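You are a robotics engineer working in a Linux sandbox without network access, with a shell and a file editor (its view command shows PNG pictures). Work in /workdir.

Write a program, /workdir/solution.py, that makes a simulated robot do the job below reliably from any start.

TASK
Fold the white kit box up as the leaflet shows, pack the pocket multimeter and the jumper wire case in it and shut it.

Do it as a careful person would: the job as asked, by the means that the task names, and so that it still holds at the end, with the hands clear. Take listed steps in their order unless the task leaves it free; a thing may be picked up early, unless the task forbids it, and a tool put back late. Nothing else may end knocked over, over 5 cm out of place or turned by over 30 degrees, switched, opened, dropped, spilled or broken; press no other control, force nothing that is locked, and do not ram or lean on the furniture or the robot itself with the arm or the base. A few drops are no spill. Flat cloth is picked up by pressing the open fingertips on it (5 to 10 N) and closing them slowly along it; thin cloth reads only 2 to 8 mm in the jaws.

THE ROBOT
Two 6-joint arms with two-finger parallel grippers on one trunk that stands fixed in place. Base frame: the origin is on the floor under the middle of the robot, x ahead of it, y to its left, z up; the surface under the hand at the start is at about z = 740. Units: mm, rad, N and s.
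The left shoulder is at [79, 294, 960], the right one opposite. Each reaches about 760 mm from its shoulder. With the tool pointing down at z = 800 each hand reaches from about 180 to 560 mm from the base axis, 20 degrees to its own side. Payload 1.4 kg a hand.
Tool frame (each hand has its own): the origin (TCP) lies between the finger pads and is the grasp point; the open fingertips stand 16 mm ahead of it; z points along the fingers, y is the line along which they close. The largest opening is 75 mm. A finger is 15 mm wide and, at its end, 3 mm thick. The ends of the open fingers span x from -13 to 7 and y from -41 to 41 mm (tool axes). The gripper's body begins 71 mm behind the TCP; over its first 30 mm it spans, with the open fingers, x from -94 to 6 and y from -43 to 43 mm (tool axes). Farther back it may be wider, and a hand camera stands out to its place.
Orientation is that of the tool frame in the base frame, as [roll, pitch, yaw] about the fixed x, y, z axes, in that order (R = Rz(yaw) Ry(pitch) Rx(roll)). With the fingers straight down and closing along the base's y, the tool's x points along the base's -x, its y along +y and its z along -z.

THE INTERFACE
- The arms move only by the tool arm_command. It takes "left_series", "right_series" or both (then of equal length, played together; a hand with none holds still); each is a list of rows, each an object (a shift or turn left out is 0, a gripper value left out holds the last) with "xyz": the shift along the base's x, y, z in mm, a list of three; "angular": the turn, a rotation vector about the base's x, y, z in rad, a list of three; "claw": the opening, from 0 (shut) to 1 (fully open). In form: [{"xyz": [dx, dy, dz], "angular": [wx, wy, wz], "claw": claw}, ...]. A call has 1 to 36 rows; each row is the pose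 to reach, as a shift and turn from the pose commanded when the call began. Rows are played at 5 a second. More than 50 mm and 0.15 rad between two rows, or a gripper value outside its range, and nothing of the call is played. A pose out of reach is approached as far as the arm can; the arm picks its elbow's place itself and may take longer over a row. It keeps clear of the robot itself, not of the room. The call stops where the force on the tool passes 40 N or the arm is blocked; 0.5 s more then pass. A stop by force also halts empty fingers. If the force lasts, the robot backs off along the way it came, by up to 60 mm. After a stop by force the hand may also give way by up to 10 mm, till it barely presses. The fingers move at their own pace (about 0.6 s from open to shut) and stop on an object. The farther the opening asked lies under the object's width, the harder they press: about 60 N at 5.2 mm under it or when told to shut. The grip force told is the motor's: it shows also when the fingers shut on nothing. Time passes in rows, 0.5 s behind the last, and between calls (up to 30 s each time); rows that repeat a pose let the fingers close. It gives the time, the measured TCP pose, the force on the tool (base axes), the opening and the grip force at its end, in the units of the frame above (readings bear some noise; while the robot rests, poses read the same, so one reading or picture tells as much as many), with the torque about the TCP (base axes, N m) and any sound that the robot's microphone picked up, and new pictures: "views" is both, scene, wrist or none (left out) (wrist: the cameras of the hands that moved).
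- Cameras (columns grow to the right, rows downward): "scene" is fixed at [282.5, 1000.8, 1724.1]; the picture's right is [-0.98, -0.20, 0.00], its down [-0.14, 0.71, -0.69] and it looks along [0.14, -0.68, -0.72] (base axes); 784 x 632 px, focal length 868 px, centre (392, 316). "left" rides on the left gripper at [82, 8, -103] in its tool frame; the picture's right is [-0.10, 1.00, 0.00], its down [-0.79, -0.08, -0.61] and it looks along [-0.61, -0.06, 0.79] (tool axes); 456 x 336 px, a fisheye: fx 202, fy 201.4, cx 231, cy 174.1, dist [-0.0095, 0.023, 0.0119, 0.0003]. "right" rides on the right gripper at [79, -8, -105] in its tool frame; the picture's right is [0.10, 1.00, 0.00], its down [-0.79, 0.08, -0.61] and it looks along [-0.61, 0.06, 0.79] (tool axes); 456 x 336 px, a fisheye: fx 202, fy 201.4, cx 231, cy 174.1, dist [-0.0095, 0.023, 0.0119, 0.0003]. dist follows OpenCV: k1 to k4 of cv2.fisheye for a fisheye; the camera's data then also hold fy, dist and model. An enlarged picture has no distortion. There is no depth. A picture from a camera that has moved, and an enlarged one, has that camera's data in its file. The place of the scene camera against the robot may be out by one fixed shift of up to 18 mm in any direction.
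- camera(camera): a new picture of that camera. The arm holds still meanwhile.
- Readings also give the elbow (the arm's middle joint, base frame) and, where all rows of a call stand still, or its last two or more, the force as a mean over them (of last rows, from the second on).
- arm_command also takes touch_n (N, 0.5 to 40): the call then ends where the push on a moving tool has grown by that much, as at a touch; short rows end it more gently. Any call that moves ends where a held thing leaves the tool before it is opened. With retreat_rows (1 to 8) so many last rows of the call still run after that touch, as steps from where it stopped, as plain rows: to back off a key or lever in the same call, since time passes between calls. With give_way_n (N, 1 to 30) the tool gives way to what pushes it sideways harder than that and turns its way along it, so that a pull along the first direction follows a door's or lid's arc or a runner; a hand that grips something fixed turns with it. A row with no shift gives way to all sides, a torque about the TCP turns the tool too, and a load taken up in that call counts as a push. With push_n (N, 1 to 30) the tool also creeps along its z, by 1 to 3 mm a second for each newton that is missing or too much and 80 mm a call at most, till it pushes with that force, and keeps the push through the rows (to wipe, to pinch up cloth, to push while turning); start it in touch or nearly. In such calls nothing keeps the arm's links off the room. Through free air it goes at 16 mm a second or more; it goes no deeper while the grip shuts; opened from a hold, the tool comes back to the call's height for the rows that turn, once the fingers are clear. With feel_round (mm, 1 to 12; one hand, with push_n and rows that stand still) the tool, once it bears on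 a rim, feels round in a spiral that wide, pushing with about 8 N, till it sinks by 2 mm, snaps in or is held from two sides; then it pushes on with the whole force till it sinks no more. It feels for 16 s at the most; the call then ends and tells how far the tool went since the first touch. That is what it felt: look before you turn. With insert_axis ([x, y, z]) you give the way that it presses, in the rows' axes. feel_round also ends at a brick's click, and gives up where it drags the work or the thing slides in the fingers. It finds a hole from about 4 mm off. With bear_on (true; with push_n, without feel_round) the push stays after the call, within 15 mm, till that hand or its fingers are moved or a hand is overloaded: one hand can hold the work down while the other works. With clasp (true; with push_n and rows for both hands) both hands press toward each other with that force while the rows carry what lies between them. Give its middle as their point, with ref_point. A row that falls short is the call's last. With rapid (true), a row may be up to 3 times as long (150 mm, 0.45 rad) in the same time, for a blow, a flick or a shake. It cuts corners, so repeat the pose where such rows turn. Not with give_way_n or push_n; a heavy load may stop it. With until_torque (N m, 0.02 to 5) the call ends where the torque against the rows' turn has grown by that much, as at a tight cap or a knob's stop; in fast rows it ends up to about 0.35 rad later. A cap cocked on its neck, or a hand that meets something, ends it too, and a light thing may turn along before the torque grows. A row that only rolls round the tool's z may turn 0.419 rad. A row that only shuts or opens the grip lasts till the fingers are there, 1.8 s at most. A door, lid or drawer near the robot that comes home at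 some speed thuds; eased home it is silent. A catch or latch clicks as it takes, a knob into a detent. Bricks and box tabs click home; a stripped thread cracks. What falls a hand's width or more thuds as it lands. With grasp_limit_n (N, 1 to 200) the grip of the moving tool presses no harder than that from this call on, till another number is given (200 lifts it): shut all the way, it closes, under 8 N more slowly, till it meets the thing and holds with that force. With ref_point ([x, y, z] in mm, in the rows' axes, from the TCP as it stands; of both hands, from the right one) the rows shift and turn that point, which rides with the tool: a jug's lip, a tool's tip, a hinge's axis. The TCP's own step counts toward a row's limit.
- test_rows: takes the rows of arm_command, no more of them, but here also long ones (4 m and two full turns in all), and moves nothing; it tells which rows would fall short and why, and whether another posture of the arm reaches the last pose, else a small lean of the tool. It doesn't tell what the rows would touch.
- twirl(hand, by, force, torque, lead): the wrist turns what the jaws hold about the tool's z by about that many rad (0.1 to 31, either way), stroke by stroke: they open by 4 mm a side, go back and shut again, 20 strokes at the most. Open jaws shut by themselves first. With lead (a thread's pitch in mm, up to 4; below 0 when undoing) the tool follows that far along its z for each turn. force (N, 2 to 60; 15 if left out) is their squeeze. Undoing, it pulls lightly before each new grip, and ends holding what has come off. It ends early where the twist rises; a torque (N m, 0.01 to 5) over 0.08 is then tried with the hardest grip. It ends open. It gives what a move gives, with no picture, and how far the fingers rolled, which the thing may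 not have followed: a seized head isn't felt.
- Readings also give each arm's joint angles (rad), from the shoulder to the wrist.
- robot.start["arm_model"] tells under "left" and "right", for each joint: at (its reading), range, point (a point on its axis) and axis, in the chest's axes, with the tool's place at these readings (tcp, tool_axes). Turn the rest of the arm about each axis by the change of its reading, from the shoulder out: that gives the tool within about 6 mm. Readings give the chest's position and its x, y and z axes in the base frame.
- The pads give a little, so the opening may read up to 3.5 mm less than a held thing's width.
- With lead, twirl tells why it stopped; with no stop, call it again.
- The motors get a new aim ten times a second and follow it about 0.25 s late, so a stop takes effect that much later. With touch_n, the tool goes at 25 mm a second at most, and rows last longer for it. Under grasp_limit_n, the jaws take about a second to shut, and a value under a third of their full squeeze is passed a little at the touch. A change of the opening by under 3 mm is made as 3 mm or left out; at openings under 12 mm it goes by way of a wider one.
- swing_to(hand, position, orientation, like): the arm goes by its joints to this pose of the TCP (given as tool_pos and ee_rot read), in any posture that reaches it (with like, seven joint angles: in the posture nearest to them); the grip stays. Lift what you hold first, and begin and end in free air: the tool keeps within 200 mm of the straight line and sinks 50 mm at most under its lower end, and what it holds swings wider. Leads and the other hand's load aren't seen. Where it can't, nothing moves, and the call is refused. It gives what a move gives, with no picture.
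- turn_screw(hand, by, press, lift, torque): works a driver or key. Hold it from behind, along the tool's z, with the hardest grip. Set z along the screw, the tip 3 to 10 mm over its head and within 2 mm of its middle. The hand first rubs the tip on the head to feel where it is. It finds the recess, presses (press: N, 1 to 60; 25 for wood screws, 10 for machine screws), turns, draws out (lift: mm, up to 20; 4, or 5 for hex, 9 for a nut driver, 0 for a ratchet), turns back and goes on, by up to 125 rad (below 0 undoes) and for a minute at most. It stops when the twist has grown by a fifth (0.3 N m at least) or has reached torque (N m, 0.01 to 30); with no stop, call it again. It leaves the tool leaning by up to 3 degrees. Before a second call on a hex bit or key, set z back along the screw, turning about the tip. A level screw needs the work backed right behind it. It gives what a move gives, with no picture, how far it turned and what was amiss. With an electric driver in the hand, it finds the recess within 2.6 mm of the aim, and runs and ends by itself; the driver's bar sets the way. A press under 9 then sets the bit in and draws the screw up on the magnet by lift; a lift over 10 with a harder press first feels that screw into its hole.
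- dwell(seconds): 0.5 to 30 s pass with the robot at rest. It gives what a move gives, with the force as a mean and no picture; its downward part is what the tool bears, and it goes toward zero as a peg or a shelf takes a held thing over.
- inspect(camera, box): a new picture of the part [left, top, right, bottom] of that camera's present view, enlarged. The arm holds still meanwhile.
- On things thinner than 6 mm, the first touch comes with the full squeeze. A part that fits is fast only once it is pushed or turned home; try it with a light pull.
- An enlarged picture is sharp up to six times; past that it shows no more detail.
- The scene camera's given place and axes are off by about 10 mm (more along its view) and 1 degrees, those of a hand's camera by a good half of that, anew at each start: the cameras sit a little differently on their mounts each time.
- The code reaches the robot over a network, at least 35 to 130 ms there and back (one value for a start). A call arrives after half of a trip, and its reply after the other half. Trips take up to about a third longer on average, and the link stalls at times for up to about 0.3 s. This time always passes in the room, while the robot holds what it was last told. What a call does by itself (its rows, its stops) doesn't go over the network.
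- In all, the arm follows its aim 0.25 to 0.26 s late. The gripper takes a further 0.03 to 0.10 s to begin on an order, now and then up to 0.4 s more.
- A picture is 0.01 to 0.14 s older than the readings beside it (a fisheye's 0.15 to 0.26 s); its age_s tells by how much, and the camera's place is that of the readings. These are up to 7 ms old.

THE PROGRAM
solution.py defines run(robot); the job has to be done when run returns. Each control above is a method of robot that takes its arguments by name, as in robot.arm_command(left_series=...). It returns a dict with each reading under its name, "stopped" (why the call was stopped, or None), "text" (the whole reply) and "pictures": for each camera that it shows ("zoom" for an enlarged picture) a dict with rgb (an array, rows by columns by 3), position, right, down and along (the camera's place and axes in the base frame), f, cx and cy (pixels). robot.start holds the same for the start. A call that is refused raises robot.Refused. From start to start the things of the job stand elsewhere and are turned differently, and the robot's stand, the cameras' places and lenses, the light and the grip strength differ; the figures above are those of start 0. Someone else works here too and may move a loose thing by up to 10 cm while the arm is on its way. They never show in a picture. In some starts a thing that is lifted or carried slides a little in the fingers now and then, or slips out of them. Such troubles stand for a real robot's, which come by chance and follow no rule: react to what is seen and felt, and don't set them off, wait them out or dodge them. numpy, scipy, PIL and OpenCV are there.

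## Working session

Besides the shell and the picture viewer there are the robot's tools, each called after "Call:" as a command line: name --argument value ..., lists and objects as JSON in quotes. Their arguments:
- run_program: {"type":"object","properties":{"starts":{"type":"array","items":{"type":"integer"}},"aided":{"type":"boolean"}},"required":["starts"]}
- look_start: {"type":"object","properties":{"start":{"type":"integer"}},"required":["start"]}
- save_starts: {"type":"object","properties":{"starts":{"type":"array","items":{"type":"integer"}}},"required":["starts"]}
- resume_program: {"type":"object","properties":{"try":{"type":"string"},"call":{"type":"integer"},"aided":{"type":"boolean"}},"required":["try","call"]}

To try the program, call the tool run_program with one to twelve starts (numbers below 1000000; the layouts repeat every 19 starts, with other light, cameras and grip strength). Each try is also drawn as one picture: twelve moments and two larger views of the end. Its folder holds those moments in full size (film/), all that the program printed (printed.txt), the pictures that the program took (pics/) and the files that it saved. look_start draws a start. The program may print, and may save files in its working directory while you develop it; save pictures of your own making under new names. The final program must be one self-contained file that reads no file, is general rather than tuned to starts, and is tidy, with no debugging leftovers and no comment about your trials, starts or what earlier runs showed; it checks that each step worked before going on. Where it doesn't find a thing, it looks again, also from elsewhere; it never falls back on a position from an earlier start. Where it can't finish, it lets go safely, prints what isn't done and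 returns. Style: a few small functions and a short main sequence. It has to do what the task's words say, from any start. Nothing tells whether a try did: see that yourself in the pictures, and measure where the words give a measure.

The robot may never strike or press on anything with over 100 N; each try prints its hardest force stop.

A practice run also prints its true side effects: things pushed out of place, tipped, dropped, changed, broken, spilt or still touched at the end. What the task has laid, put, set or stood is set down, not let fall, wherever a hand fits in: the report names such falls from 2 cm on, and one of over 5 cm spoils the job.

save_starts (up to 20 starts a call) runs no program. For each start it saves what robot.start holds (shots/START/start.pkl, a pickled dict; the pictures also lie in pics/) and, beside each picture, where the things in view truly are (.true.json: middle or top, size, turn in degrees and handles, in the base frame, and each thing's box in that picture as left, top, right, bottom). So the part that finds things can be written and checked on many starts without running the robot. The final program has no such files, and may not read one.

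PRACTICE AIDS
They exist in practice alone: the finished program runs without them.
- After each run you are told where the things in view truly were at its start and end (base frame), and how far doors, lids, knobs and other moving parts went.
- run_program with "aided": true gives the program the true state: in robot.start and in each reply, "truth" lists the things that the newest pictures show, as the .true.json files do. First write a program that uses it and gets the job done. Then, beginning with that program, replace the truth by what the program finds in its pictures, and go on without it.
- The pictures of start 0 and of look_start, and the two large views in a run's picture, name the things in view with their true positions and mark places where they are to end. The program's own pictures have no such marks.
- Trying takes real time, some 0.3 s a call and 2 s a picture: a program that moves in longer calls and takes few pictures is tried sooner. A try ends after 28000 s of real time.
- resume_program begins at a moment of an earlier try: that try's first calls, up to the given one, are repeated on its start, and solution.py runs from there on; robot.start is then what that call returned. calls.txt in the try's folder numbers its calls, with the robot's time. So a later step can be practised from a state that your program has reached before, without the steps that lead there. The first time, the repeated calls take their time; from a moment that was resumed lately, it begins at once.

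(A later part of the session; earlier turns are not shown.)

```bash
cd /workdir; for r in 091_start10 091_start11 091_start17 093_start19 093_start28; do echo == $r; grep -n -A14 "bend the right lid wing" runs/$r/log.txt | cut -c1-210 | head -22; done
```

```text
== 091_start10
136: plan bend the right lid wing left 80 0 -1 10.8 leaflet
137- look 43 169/181s2 373,43,5.8 rs=90 ls=91 rfe=88 lfe=88 rbe=87 lbe=87 fw=91 wt=79 iw=101 rlw=19 | d6,1,0.5 
138-PRINT Trying again, as the card does not lie flat in the jaws.
139- plan look z[0.0,-0.0,-1.0]x[-0.1,0.99,-0.0] 25.0 strain
140-STOP 1027.2  [' short by 20.0 mm and 0.087 rad)'] 25/26 q [-36  -1  87  73  90   0] dq [-36 -11  24 -13 -34 -24] gap 144 F [-2 -1 -2]
141-[1041.2] #44 bend right lid wing 196/199s7 197/198s3 > rlw=24 357,40,10.4 | d3,4,1.0 
142- plan move the box right side left 0 0 -1 25.0 strain
143- look 45 148/156s1 354,40,10.7 rs=90 ls=91 rfe=88 lfe=88 rbe=86 lbe=86 fw=91 wt=80 iw=101 rlw=24 | d6,4,0.7 rlw=26
144- plan look z[0.0,-0.0,-1.0]x[-0.07,1.0,-0.0] 22.2 joints
145-[1056.6] #46 carried 160/163s1 161/163s1 > 376,53,4.4 | d5,5,0.5 rlw=26
146: plan bend the right lid wing left 80 0 -1 8.5 leaflet
147- plan hold the box z[-0.05,0.71,-0.71]x[-1.0,-0.08,-0.0] 25.0 strain
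148- look 47 166/183s1 375,55,4.2 rs=90 ls=90 rfe=88 lfe=88 rbe=86 lbe=86 fw=91 wt=78 iw=101 rlw=25 | d6,3,0.6 
149- [1094.2]  pinched l [ 91.8 207.9 20. ][ 89.5 207.9 20.3] e[-3. -0.1 -6.1][-0.2 0.7 0.3] w2.3 F[ 7 -1 -2] t 
150- [1098.5] in l [ 76. 208.3 20. ][ 62.8 208.3 11.6] e[-2.2 0.3 -4.6][-0.4 0.6 0. ] w15.6 F[3 0 0] t | d5,4,1.4 rlw=122
151- [1111.2] peak l [ 47.3 210.3 3.5][ 25.1 210.2 4.1] e[-18.6 2. -6.3][0.5 3.6 0.4] w22.2 F[ 1 0 11] t | d5,4,1.4 rlw=172
152- plan look z[0.0,-0.0,-1.0]x[-0.07,1.0,-0.0] 25.0 strain
153-[1117.3] #48 bend right lid wing 141/143s1 141/143s0 > rlw=102 374,56,5.1 | d6,2,0.5 rlw=172
154- plan move the box right side left 0 0 -1 25.0 strain
155- look 49 171/193s1 374,54,4.9 rs=90 ls=91 rfe=87 lfe=88 rbe=85 lbe=86 fw=91 wt=79 iw=101 rlw=102 | d5,4,0.6 rfe=90
156- plan look z[-0.0,-0.0,-1.0]x[0.03,1.0,-0.0] 22.6 joints
157-[1141.4] #50 carried 165/165s1 165/165s0 > 377,54,-0.6 | d5,5,0.5 rfe=90
== 091_start11
221: plan bend the right lid wing left 65 0 -1 25.0 strain
222- look 49 153/168s2 380,52,-1.8 rs=93 ls=90 rfe=88 lfe=89 rbe=87 lbe=87 fw=92 wt=78 iw=101 rlw=19 | d1,-5,-0.3 fw=89 wt=87 iw=92
223-PRINT Trying again, as the card does not lie flat in the jaws.
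224- plan look z[-0.0,-0.0,-1.0]x[0.03,1.0,-0.0] 25.0 strain
225-[1319.0] #50 bend right lid wing 104/120s7 103/116s3 > rlw=32 365,51,3.7 | d-2,-1,0.8 wt=87 iw=92 rlw=29
226- plan move the box right side left 0 0 -1 25.0 strain
227-STOP 1326.1  [' short by 23.0 mm and 0.105 rad)'] 25/26 q [-35   1  86  77  91  -2] dq [-33 -13  23 -11 -30 -21] gap 135 F [2 1 1]
228- look 51 99/105s1 362,51,4.1 rs=92 ls=92 rfe=88 lfe=89 rbe=86 lbe=88 fw=92 wt=78 iw=101 rlw=32 | d0,-2,0.3 wt=87 iw=92 rlw=29
229- plan look z[-0.0,-0.0,-1.0]x[0.03,1.0,-0.0] 18.6 joints
230-[1350.6] #52 carried 153/160s2 154/160s1 > 377,52,-2.1 | d-1,-1,-0.2 fw=89 wt=87 iw=92
231: plan bend the right lid wing left 65 0 -1 25.0 strain
232- plan hold the box z[0.03,0.71,-0.71]x[-1.0,0.04,-0.0] 22.4 strain
233- look 53 143/168s1 375,56,-2.2 rs=92 ls=90 rfe=88 lfe=89 rbe=86 lbe=88 fw=92 wt=77 iw=101 rlw=28 | d1,-4,-0.1 fw=89 wt=87 iw=92
234- [1389.3]  pinched l [ 90.1 222.5 16. ][ 88.1 222.5 16.3] e[-4.3 -0.7 -8.8][-0.1 1.2 0.1] w2.0 F[ 3 -1 -2] t 
235- [1393.5] in l [ 74.8 223.6 17. ][ 61.7 223.5 8.9] e[-3.2 0.4 -7. ][-0.1 1.1 0.2] w15.4 F[5 0 0] t | d0,-3,0.6 fw=89 wt=87 iw=92 rlw=122
236- [1406.2] peak l [ 48.9 223.4 1.1][ 27.1 223.4 1.7] e[-16.9 0.1 -8.3][0.3 3.7 0. ] w21.8 F[ 1 -1 12] t | d0,-3,0.8 fw=89 wt=87 iw=92 rlw=172
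237- plan look z[-0.0,-0.0,-1.0]x[0.04,1.0,-0.0] 25.0 strain
238-[1412.2] #54 bend right lid wing 142/143s1 142/143s0 > rlw=102 374,57,-1.1 | d1,-4,-0.3 fw=89 wt=87 iw=92 rlw=172
239- plan move the box right side left 0 0 -1 25.0 strain
240- look 55 104/109s1 375,56,-1.3 rs=92 ls=90 rfe=88 lfe=89 rbe=86 lbe=87 fw=92 wt=78 iw=101 rlw=102 | d0,-3,-0.1 fw=89 wt=87 iw=92
241- plan look z[-0.0,-0.0,-1.0]x[0.03,1.0,-0.0] 19.3 joints
242-[1436.4] #56 carried 160/161s1 160/161s1 > 377,54,-2.2 | d-1,-1,-0.3 wt=87 iw=92
== 091_start17
124: plan bend the right lid wing left 80 0 -1 9.4 leaflet
125- look 39 161/193s1 378,63,0.8 rs=90 ls=91 rfe=89 lfe=89 rbe=88 lbe=86 fw=91 wt=78 iw=101 rlw=13 | d6,1,0.2 rlw=15
126-PRINT Trying again, as the right lid wing lies too low to be taken.
127- plan look z[0.0,-0.0,-1.0]x[-0.01,1.0,-0.0] 25.0 strain
128-[962.2] #40 bend right lid wing 145/158s2 144/159s2 > rlw=16 378,60,0.9 | d6,3,0.1 fw=90
129- plan raise the right lid wing left 80 0 -1 10.7 leaflet
130- plan hold the box z[-0.01,0.71,-0.71]x[-1.0,-0.02,-0.0] 23.6 strain
131-STOP 965.3  ['; short by 5.0 mm and 0.105 rad)'] 6/26 q [ 52  22 123  -3  80 -40] dq [ -4  -5  10  18 -12   7] gap 131 F [ 0 -2  0]
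132- look 41 163/188s1 378,63,0.9 rs=91 ls=91 rfe=89 lfe=89 rbe=87 lbe=85 fw=93 wt=78 iw=101 rlw=14 | d6,1,0.2 fw=90
133- [990.0]  closed l [119.6 205.3 -10.5][ 73.2 205.1 -6.8] e[ -4.2 -2.8 -10.4][-0.7 0.9 0.3] w46.6 F[ 5 0 24] t[0 0 0 0 0 0] 
134-STOP 1001.2 row 15 (left hand): the arm was blocked; the commanded pose is n [] 15/15 q [ 13  42 118  26  89 -78] dq [ 0  5  5 15 -6  3] gap 135 F [1 1 1]
135- [1002.0] rocked l [118.7 205.3 8.1][102.6 205.3 2.7] e[0. 0. 0.][0. 0. 0.] w17.0 F[ 2 0 -1] t | d9,2,-0.5 fw=90 rlw=17
136- [1014.7]  closed l [124.7 205.7 -10.4][ 73. 205.6 -6.7] e[ -1.9 -2.3 -10.3][-0.8 0.3 0.1] w51.8 F[ 9 -1 24] t[0 0 0 0 0 0] 
137-STOP 1025.6 row 15 (left hand): the arm was blocked (hand on something outsi [] 15/15 q [ 13  42 117  26  88 -78] dq [ 1  5  5 17 -5  3] gap 143 F [ 3 -1  2]
138- [1026.4] rocked l [123.9 206.8 8.8][110. 206.8 3.9] e[0. 0. 0.][0. 0. 0.] w14.8 F[ 2 -3 -1] t | d12,4,-0.7 fw=90 rlw=17
--
148: plan bend the right lid wing left 80 0 -1 7.7 leaflet
149- look 42 163/193s2 384,66,0.9 rs=91 ls=90 rfe=89 lfe=89 rbe=87 lbe=85 fw=93 wt=78 iw=101 rlw=16 | d7,1,0.3 fw=90
150- [1112.8]  pinched l [ 72.6 210.8 28.7][ 70.3 210.8 29.1] e[-21.6 2.7 -3. ][0.5 4.6 1. ] w2.4 F[-1 0 0] t 
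151- [1117.0] in l [ 71.4 210.4 23.2][ 58.8 210.4 15.4] e[-6.3 2. -1. ][0.7 1.1 0.7] w14.8 F[0 0 3] t | d-13,7,1.0 fw=90 rlw=96
152- [1129.8] peak l [ 40.4 211.5 -3.5][ 20. 211.4 -2.5] e[-24.3 3.2 -13.1][0.3 4.9 0.4] w20.4 F[3 0 8] t | d-28,1,7.8 fw=90 rlw=69
153- plan look z[0.0,-0.0,-1.0]x[-0.02,1.0,-0.0] 25.0 strain
== 093_start19
139: plan bend the right lid wing left 65 0 -1 25.0 strain
140- look 46 179/198s1 387,60,-0.8 rs=91 ls=92 rfe=89 lfe=87 rbe=87 lbe=86 fw=93 wt=80 iw=99 rlw=20 | d-0,1,0.5 fw=90
141- [994.6]  pinched l [ 91.5 222.9 23.9][ 89.5 222.9 24.2] e[-3.4 -0.1 -5.3][-0.1 0.9 0.2] w2.0 F[ 2 0 -1] t 
142- [999.0] in l [ 75.4 223.3 20.8][ 62.5 223.3 12.6] e[-2.6 0.3 -3.7][-0.4 0.4 0.1] w15.3 F[4 1 0] t | d-1,2,0.9 fw=90 rlw=122
143- [1012.0] peak l [ 49.8 223.8 3.5][ 28.4 223.7 4. ] e[-15.8 0.5 -6.3][0.5 3.4 0.2] w21.4 F[-1 -2 16] t | d-1,2,0.9 fw=90 rlw=172
144- plan look z[-0.0,-0.0,-1.0]x[0.01,1.0,-0.0] 25.0 joints
145-[1018.3] #47 bend right lid wing 193/196s2 193/196s1 > rlw=82 385,59,-0.2 | d1,2,0.4 rlw=172
146: plan bend the right lid wing left 65 0 -1 25.0 strain
147- look 48 184/221s2 385,60,-0.3 rs=91 ls=92 rfe=89 lfe=87 rbe=86 lbe=86 fw=92 wt=81 iw=99 rlw=84 | d1,2,0.5 
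148- [1037.0]  pinched l [ 92.4 223.3 27.4][ 90.4 223.3 27.7] e[-1.9 0.1 2.1][0.4 0.5 0.1] w2.0 F[-3 0 2] t 
149- [1041.3] in l [ 70.2 224.5 20.6][ 57.5 224.6 12.7] e[-7.5 1.3 -3.6][0.4 1.4 0.2] w15.0 F[ 0 -1 2] t | d1,2,0.7 rlw=134
150- [1054.3] peak l [ 49. 224.6 -1.6][ 26.2 224.6 -1. ] e[-17.3 1.4 -11.4][0.2 3.5 0.1] w22.8 F[ 0 0 14] t | d1,2,0.7 rlw=103
151- plan look z[-0.0,-0.0,-1.0]x[0.01,1.0,-0.0] 25.0 strain
152-[1060.7] #49 bend right lid wing 191/196s2 191/196s0 > 384,59,-0.0 | d3,2,0.4 wt=78 rlw=103
153: plan bend the right lid wing left 65 0 -1 25.0 strain
154- look 50 227/288s3 386,60,-0.2 rs=90 ls=91 rfe=88 lfe=87 rbe=84 lbe=85 fw=92 wt=81 iw=99 rlw=87 | d0,2,0.5 rbe=87 lbe=87 wt=78
155- [1078.0]  pinched l [ 84.1 223. 30.6][ 80.5 223. 31.2] e[-8.8 -0.2 5.2][0.5 2.1 0.2] w3.7 F[-1 0 2] t 
156- [1082.3] in l [ 66.6 224. 17.9][ 53.6 224.1 10.3] e[-11. 0.9 -6.1][ 0.1 2.6 -0. ] w15.0 F[ 2 -1 2] t | d0,2,0.6 rbe=87 lbe=87 wt=78 rlw=143
157- [1095.3] peak l [ 49.8 224.7 -1.8][ 27. 224.7 -1.3] e[-16.5 1.5 -11.7][0.2 3.3 0.1] w22.8 F[ 0 -1 13] t | d0,2,0.6 rbe=87 wt=78 rlw=103
158- plan look z[-0.0,-0.0,-1.0]x[0.0,1.0,-0.0] 25.0 strain
159-[1101.7] #51 bend right lid wing 191/196s2 191/196s0 > 384,59,-0.0 | d2,3,0.4 rbe=87 lbe=87 wt=78 rlw=103
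160: plan bend the right lid wing left 65 0 -1 25.0 strain
== 093_start28
110: plan bend the right lid wing left 65 0 -1 25.0 strain
111- look 35 150/167s1 375,55,-3.7 rs=92 ls=91 rfe=89 lfe=89 rbe=88 lbe=87 fw=91 wt=80 iw=99 rlw=21 | d1,-5,-0.1 
112- [861.8]  pinched l [ 91.5 223.7 22.6][ 88.6 223.7 22.9] e[-3.8 0.4 -5.2][0.3 0.8 0.2] w2.9 F[ 2 0 -1] t 
113- [865.9] in l [ 75.3 223.9 18.8][ 62.5 223.8 10.7] e[-2.7 0.6 -5. ][-0.1 0.6 0.2] w15.1 F[5 0 0] t | d0,-4,0.4 rlw=122
114- [878.9] peak l [ 47.7 224.7 1. ][ 26.1 224.6 1.7] e[-17.9 1.3 -8.2][0.6 3.9 0.3] w21.6 F[ 0 0 15] t | d-0,-4,0.6 rlw=172
115- plan look z[-0.0,-0.0,-1.0]x[0.06,1.0,-0.0] 25.0 strain
116-[885.0] #36 bend right lid wing 174/174s2 172/173s0 > rlw=82 373,54,-3.0 | d2,-3,-0.1 rlw=172
117: plan bend the right lid wing left 65 0 -1 25.0 strain
118- look 37 161/187s2 373,55,-3.1 rs=92 ls=92 rfe=89 lfe=89 rbe=86 lbe=87 fw=92 wt=80 iw=99 rlw=84 | d2,-4,0.0 
119- [903.4]  pinched l [ 92.8 222.2 27.6][ 90.4 222.2 27.8] e[-2. -1. 3.][-0.2 0.4 0.4] w2.4 F[1 1 1] t 
120- [907.5] in l [ 69.4 223.3 19.7][ 56. 223.4 11.7] e[-8.5 0.1 -3.8][0.2 2. 0. ] w15.6 F[1 0 2] t | d2,-4,0.1 rlw=136
121- [920.4] peak l [ 46.8 223.5 -3.6][ 25.9 223.5 -2.9] e[-18.4 0.3 -12.7][-0.1 3.8 0. ] w20.9 F[ 1 -2 14] t | d2,-4,0.1 rlw=103
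122- plan look z[-0.0,-0.0,-1.0]x[0.05,1.0,-0.0] 25.0 strain
123-[926.4] #38 bend right lid wing 171/174s2 173/174s0 > 373,55,-2.6 | d2,-3,-0.4 rlw=103
124: plan bend the right lid wing left 65 0 -1 25.0 strain
125- look 39 149/186s2 373,55,-2.9 rs=92 ls=92 rfe=89 lfe=89 rbe=85 lbe=86 fw=92 wt=80 iw=99 rlw=84 | d2,-4,-0.0 
126- [945.4]  pinched l [ 90.4 223.4 29.3][ 87.5 223.4 29.7] e[-4.5 0.2 4.7][0.1 1. 0.1] w2.9 F[ 0 -1 2] t 
127- [949.6] in l [ 68. 224. 20.1][ 55.3 224. 12.4] e[-9.6 0.7 -3.4][0.4 1.8 0. ] w14.9 F[1 0 4] t | d2,-4,0.2 rlw=137
128- [962.4] peak l [ 47.2 224.2 -3.4][ 24.6 224.2 -2.7] e[-18.9 1. -12.5][0.1 3.8 0. ] w22.6 F[ 0 0 13] t | d2,-4,0.2 rlw=103
129- plan look z[-0.0,-0.0,-1.0]x[0.05,1.0,-0.0] 25.0 strain
130-[968.4] #40 bend right lid wing 167/170s2 169/170s1 > rlw=84 373,55,-2.4 | d2,-3,-0.3 rlw=103
131- plan move the box right side left 0 0 -1 25.0 strain
```

```bash
cd /workdir; cat dev/aid.py | head -150; cat dev/dry.py; cat dev/fake.py | head -80
```

```text
# development harness: builds the namespace from src/*.py and compares with the truth where it is given
import glob,pickle,os,json,time,sys
for f in sorted(glob.glob('/workdir/src/*.py')): exec(compile(open(f).read(),f,'exec'))
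np.set_printoptions(suppress=True,precision=1,linewidth=200)
RIG=[None]; QUIET=[' ']; PEEK=[True]; FITS=[]
def fmt(a):
    if isinstance(a,(float,np.floating)): return round(float(a),1)
    if isinstance(a,tuple): return tuple(fmt(x) for x in a)
    if isinstance(a,dict): return {k:fmt(v) for k,v in a.items()}
    return a
def debug(*a):
    line=' '.join(str(fmt(x)) for x in a)
    if line[0] not in QUIET and not BATCH[0]: print(line,flush=True)
    if LOGFILE[0]: open(LOGFILE[0],'a').write(line+'\n')
LOGFILE=[None]; BATCH=[False]
_print=print
def print(*a,**k):
    if LOGFILE[0] and not k: open(LOGFILE[0],'a').write('PRINT '+' '.join(map(str,a))+'\n')
    _print(*a,**k)
def describe(o):
    if isinstance(o,np.ndarray) and o.shape==(4,4): return f'@{o[0,3]:.0f},{o[1,3]:.0f},{heading(o):.0f}'
    if isinstance(o,Step): return f"z{np.round(o.pose[:3,2],2).tolist()} x{np.round(o.pose[:3,0],2).tolist()}".replace(' ','')
    if isinstance(o,tuple): return ' '.join(str(describe(x)) for x in o)
    return fmt(o)
TRUTH={}; HIDE=[]
def true_box(reply):
    new={t['name'].replace('white kit box','').strip() or 'base':t for t in reply.get('truth') or []}
    TRUTH.update(new)
    if 'base' not in TRUTH: return None
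    ang={k:t['now'] for k,t in TRUTH.items() if 'now' in t}
    b=TRUTH['base']; x0=np.r_[b['centre'][:2],b['yaw']]
    flat=Box(pose(),ang)
    loc=[];tgt=[]
    for k,t in new.items():
        if 'pivot' in t:
            a=flat.crease(k); loc.append((a[:3,3],a[:3,2])); tgt.append(t['pivot'])
    def res(x):
        B=on_table(*x); out=[x[:2]-x0[:2],[(x[2]-x0[2])*.7]]
        for (p,a),t in zip(loc,tgt): out.append(np.cross(apply(B,p)-t,B[:3,:3]@a))
        return np.concatenate(out)
    return Box(on_table(*least_squares(res,x0).x),ang)
SHORT=lambda k:''.join(w[0] for w in k.split())+('' if k!='lid flap' else 'p')
LONG={SHORT(k):k for k in PANELS}
def place_of(box): return f"{box.frame[0,3]:.0f},{box.frame[1,3]:.0f},{heading(box.frame):.1f}"
def show(box): return place_of(box)+' '+' '.join(f'{SHORT(k)}={v:.0f}' for k,v in box.angles.items() if abs(v)>1)
def off(rig,box):
    "truth where it differs from the belief"
    if box is None: return ''
    d=inverse(rig.box.frame)@box.frame
    return f"| d{d[0,3]:.0f},{d[1,3]:.0f},{heading(d):.1f} "+(f"z{TRUTH['base']['centre'][2]} " if TRUTH['base']['centre'][2]>742 else '')+' '.join(f'{SHORT(k)}={v:.0f}' for k,v in box.angles.items() if abs(v-rig.box.angles[k])>2.5)
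def debug_reply(rig,reply):
    rig.reply=reply
    for l in reply['text'].split('\n'):
        if not re.match('left|right|chest|time|stop',l): debug('TEXT',l[:150])
RES=[]
def debug_fit(picture,pixels,fitting,surprise,res):
    RES.append((fitting.mean(),np.median(np.abs(res)),surprise))
    FITS.append(f'{fitting.sum()}/{len(fitting)}s{surprise:.0f}')
    if LOGFILE[0] and hasattr(picture,'number'):
        im=cv2.resize(picture.rgb,None,fx=2,fy=2).astype('u1')[...,::-1].copy()
        for p,f in zip(pixels,fitting): cv2.circle(im,tuple(np.int32((2*p+.5)*8)),10,(255,0,0) if f else (0,0,255),-1,cv2.LINE_AA,3)
        cv2.imwrite(f'fit{picture.number:03d}.jpg',im)
def fits():
    s=' '.join(FITS); FITS.clear(); return s
def debug_look(rig,picture): debug(' look',picture.number,fits(),show(rig.box),off(rig,rig.seen))
_init=Picture.__init__
def _picture(self,rig,hand):
    robot=rig.robot
    class Spy:
        def camera(s,**k):
            r=robot.camera(**k); rig.seen=true_box(r); return r
        def dwell(s,**k): return robot.dwell(**k)
    rig.robot=Spy()
    try: _init(self,rig,hand)
    finally: rig.robot=robot
    rig.shots=self.number=getattr(rig,'shots',0)+1
    if LOGFILE[0]: pickle.dump(({**vars(self),'rgb':self.rgb.astype('f2')},dump(rig),rig.seen and (rig.seen.frame,rig.seen.angles)),open(f'shot{self.number:03d}.pkl','wb'))
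Picture.__init__=_picture
def peek(rig,tag,hand):
    box=true_box(rig.robot.camera(camera=hand)) if PEEK[0] and TRUTH and tag[0]!=' ' else None
    a=rig.arms[hand]; B=inverse(rig.box.frame); e=B[:3,:3]@(a.pose[:3,3]-a.step.pose[:3,3]); de=np.degrees(B[:3,:3]@rotvec(a.pose[:3,:3]@a.step.pose[:3,:3].T))
    s=f"{hand[0]} {apply(B@a.pose,(5,a.width/2,16))}{apply(B@a.pose,(5,-a.width/2,16))} e{e}{de} w{a.width} F{np.round(rig.reply[hand+'_contact_force']).astype(int)} t{np.round(np.degrees(a.trim)).astype(int) if a.trim.any() else ''}"
    debug(f" [{rig.reply['time_s']}]",tag,' '.join(s.split()),off(rig,box))
def key(r): return '/workdir/dev/states/'+'_'.join(f'{v:.1f}' for v in [r['time_s'],*r['left_tool_pos'],*r['right_tool_pos'],*r['left_ee_rot'][:0]])+'.pkl'
def nums(f): return np.array(os.path.basename(f)[:-4].split('_'),float)
def dump(rig):
    D={k:v for k,v in vars(rig).items() if k not in('robot','arms','belief','things','seen','reply')}
    return D,{h:{**vars(a),'step':tuple(a.step)} for h,a in rig.arms.items()},(rig.belief.mean,rig.belief.spread),{k:tuple(b) for k,b in rig.things.items()},TRUTH
def restore(rig,S):
    vars(rig).update(S[0]); rig.belief.update(*S[2]); rig.things={k:Block(*b) for k,b in S[3].items()}; TRUTH.update(S[4])
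    for h,a in S[1].items(): vars(rig.arms[h]).update(a); rig.arms[h].step=Step(*a['step'])
def debug_done(rig,what):
    "a checkpoint"
    debug(f"[{rig.reply['time_s']}] #{getattr(rig,'shots',0)}",what,fits(),'>',*[f'{SHORT(k)}={v:.0f}' for k,v in rig.box.angles.items() if abs(v-LAST.get(k,0))>2.5],place_of(rig.box),off(rig,getattr(rig,'seen',None)))
    LAST.update(rig.box.angles)
    if LOGFILE[0]: pickle.dump(dump(rig),open(key(rig.reply),'wb'))
    if LOGFILE[0] and STOP and STOP[0] in what:
        STOP[1]-=1
        if STOP[1]<=0: raise Enough
class Enough(Exception): pass
STOP=[]
_Rig,_run=Rig,run
def job(rig):
    global Rig,STAGES
    Rig=lambda robot: rig; keep=STAGES
    def first(rig):
        if rig.table is None: survey(rig); debug_done(rig,'survey')
    STAGES=(('finding the things',first),)+STAGES[1:]
    try: _run(rig.robot)
    finally: Rig,STAGES=_Rig,keep
def go(robot,stop=None,count=1,f=None,batch=False):
    BATCH[0]=batch
    if stop: STOP[:]=[stop,count]
    try: (f or job)(begin(robot))
    except Enough: pass
    except Failed as e: print('FAILED',e)
LAST={}
def begin(robot):
    rig=Rig(robot); RIG[0]=rig; rig.reply=robot.start; LOGFILE[0]='log.txt'
    if robot.start['time_s']>0:
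        near=[f for f in sorted(glob.glob('/workdir/dev/states/*.pkl'),key=os.path.getmtime) if (np.abs(nums(f)-nums(key(robot.start)))<[1.5]+[.6]*6).all()]
        restore(rig,pickle.load(open(near[-1],'rb'))); LAST.update(rig.box.angles)
    return rig
def debug_travel(rig,hand,way,room):
    if room<4: rig.clearance(hand,way,working=False); debug('travel',hand,room,rig.tightest)
def debug_plan(what,choice,room_of):
    if choice is not None:
        r=room_of(choice); debug('plan' if r<3 else ' plan',what,describe(choice),r,RIG[0].tightest)

def debug_stop(rig,hand,reply,part):
    arm=rig.arms[hand]; row=re.search(r'row (\d+)',reply['stopped'] or reply['text']); k=min(int(row[1]),len(part))-1 if row else 0
    q=joints_for(hand,part[k][0]); m=joints_for(hand,arm.reading)
    debug('STOP',reply['time_s'],(reply['stopped'] or '')[11:75],[l[-32:] for l in reply['text'].split('\n') if 'reach' in l],f'{k+1}/{len(part)}','q',np.round(np.degrees(q)).astype(int),'dq',np.round(np.degrees(q-m)).astype(int),'gap',round(np.linalg.norm(part[k][0][:3,3]-arm.reading[:3,3])),'F',np.round(reply[hand+'_contact_force']).astype(int))
exec(open('/workdir/dev/fake.py').read())
OUT=[]
def debug(*a):
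    if str(a[0])[0]!=' ': OUT.append(' '.join(str(fmt(x)) for x in a))
def print_(*a): OUT.append(' '.join(a))
def debug_done(rig,what):
    if what=='carried': OUT.append('carried '+place_of(rig.box))
    if 'aside' in what: OUT.append(what+describe(rig.things[what[6:]].frame))
def one(n):
    global print
    p=print; print=print_; OUT.clear(); t=time.time(); rig=layout(n)
    try: job(rig)
    except Failed as e: OUT.append('FAILED '+str(e))
    print=p
    return f'{n} ({time.time()-t:.0f}s): '+'; '.join(list(dict.fromkeys(OUT)))
if __name__=='__main__':
    from multiprocessing import Pool
    for r in Pool(2).imap(one,eval(sys.argv[1])): print(r[:600],flush=True)
# offline stand-in for the robot: follows commands exactly, takes no pictures
exec(open('/workdir/dev/aid.py').read())
START=pickle.load(open('/workdir/shots/15/start.pkl','rb'))
class Fake:
    Refused=KeyError
    def __init__(s): s.start=START; s.r={**START,'text':'time'}; s.rows=0; s.calls=0; s.limit=0; s.item=2
    def arm_command(s,**k):
        s.calls+=1; s.limit=k.get('grasp_limit_n',s.limit)
        for h in HANDS:
            if h+'_series' in k:
                r=k[h+'_series'][-1]; s.rows+=len(k[h+'_series'])
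                s.r[h+'_tool_pos']=np.array(s.r[h+'_tool_pos'])+r['xyz']
                s.r[h+'_ee_rot']=(Rotation.from_rotvec(r['angular'])*Rotation.from_euler('xyz',s.r[h+'_ee_rot'])).as_euler('xyz')
                s.r[h+'_gripper_width']=max({16:45,30:52}.get(s.limit,6.3),r['claw']*75)
        return {**s.r,'text':'heard: click' if s.r['left_gripper_width']==22 else 'time'}
    def dwell(s,**k): return s.r
PEEK[0]=False
def debug_reply(rig,reply): rig.reply=reply
def look(rig,hand): pass
def Picture(rig,hand): pass
def find_item(*a): return True
def spot(*a): return True
def gone(*a): return False
def face_of(*a): return None
def slid(*a): return np.eye(4)
class Picture:
    def __init__(s,*a): pass
def overview(rig,names=()): vantage(rig,rig.worker,apply(rig.box.frame,(0,0.7*np.mean([np.mean(PANELS[n].outline,0)[1] for n in names] or [60]),0)),330)
def fake_rig(x,y,yaw):
    rig=Rig(Fake()); RIG[0]=rig; rig.belief.reset(PLACE_PART,(x,y,yaw),1); rig.table=np.array([(100,-500),(800,-500),(800,700),(100,700)],float); rig.park('left'); rig.park('right'); return rig
LEAF={0:(613,254,-13,190,-392),1:(564,104,10,153,-494),2:(560,256,-6,149,-401),3:(694,226,-3,292,-296),4:(705,202,-5,288,-449),5:(603,153,-5,192,-494),6:(554,190,6,152,-398),7:(552,194,-4,153,-443),8:(607,160,-3,148,-407),9:(692,136,7,236,-443),15:(635,175,11,200,-430)}
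def layout(n):
    T={t['name']:t for t in json.load(open(f'/workdir/shots/{n}/pics/000_scene.true.json'))['things']}; P=lambda k:(*T[k]['centre'][:2],T[k]['yaw'])
    rig=fake_rig(*P('white kit box')); x,y,a,near,end=LEAF[n]
    rig.things={'leaflet':leaflet_at(on_table(x,y,a)),**{k:item_at(k,on_table(*P(k))) for k in ITEM_SIZES}}
    rig.table=np.array([(near,end),(800,end),(800,700),(near,700)],float); return rig
```

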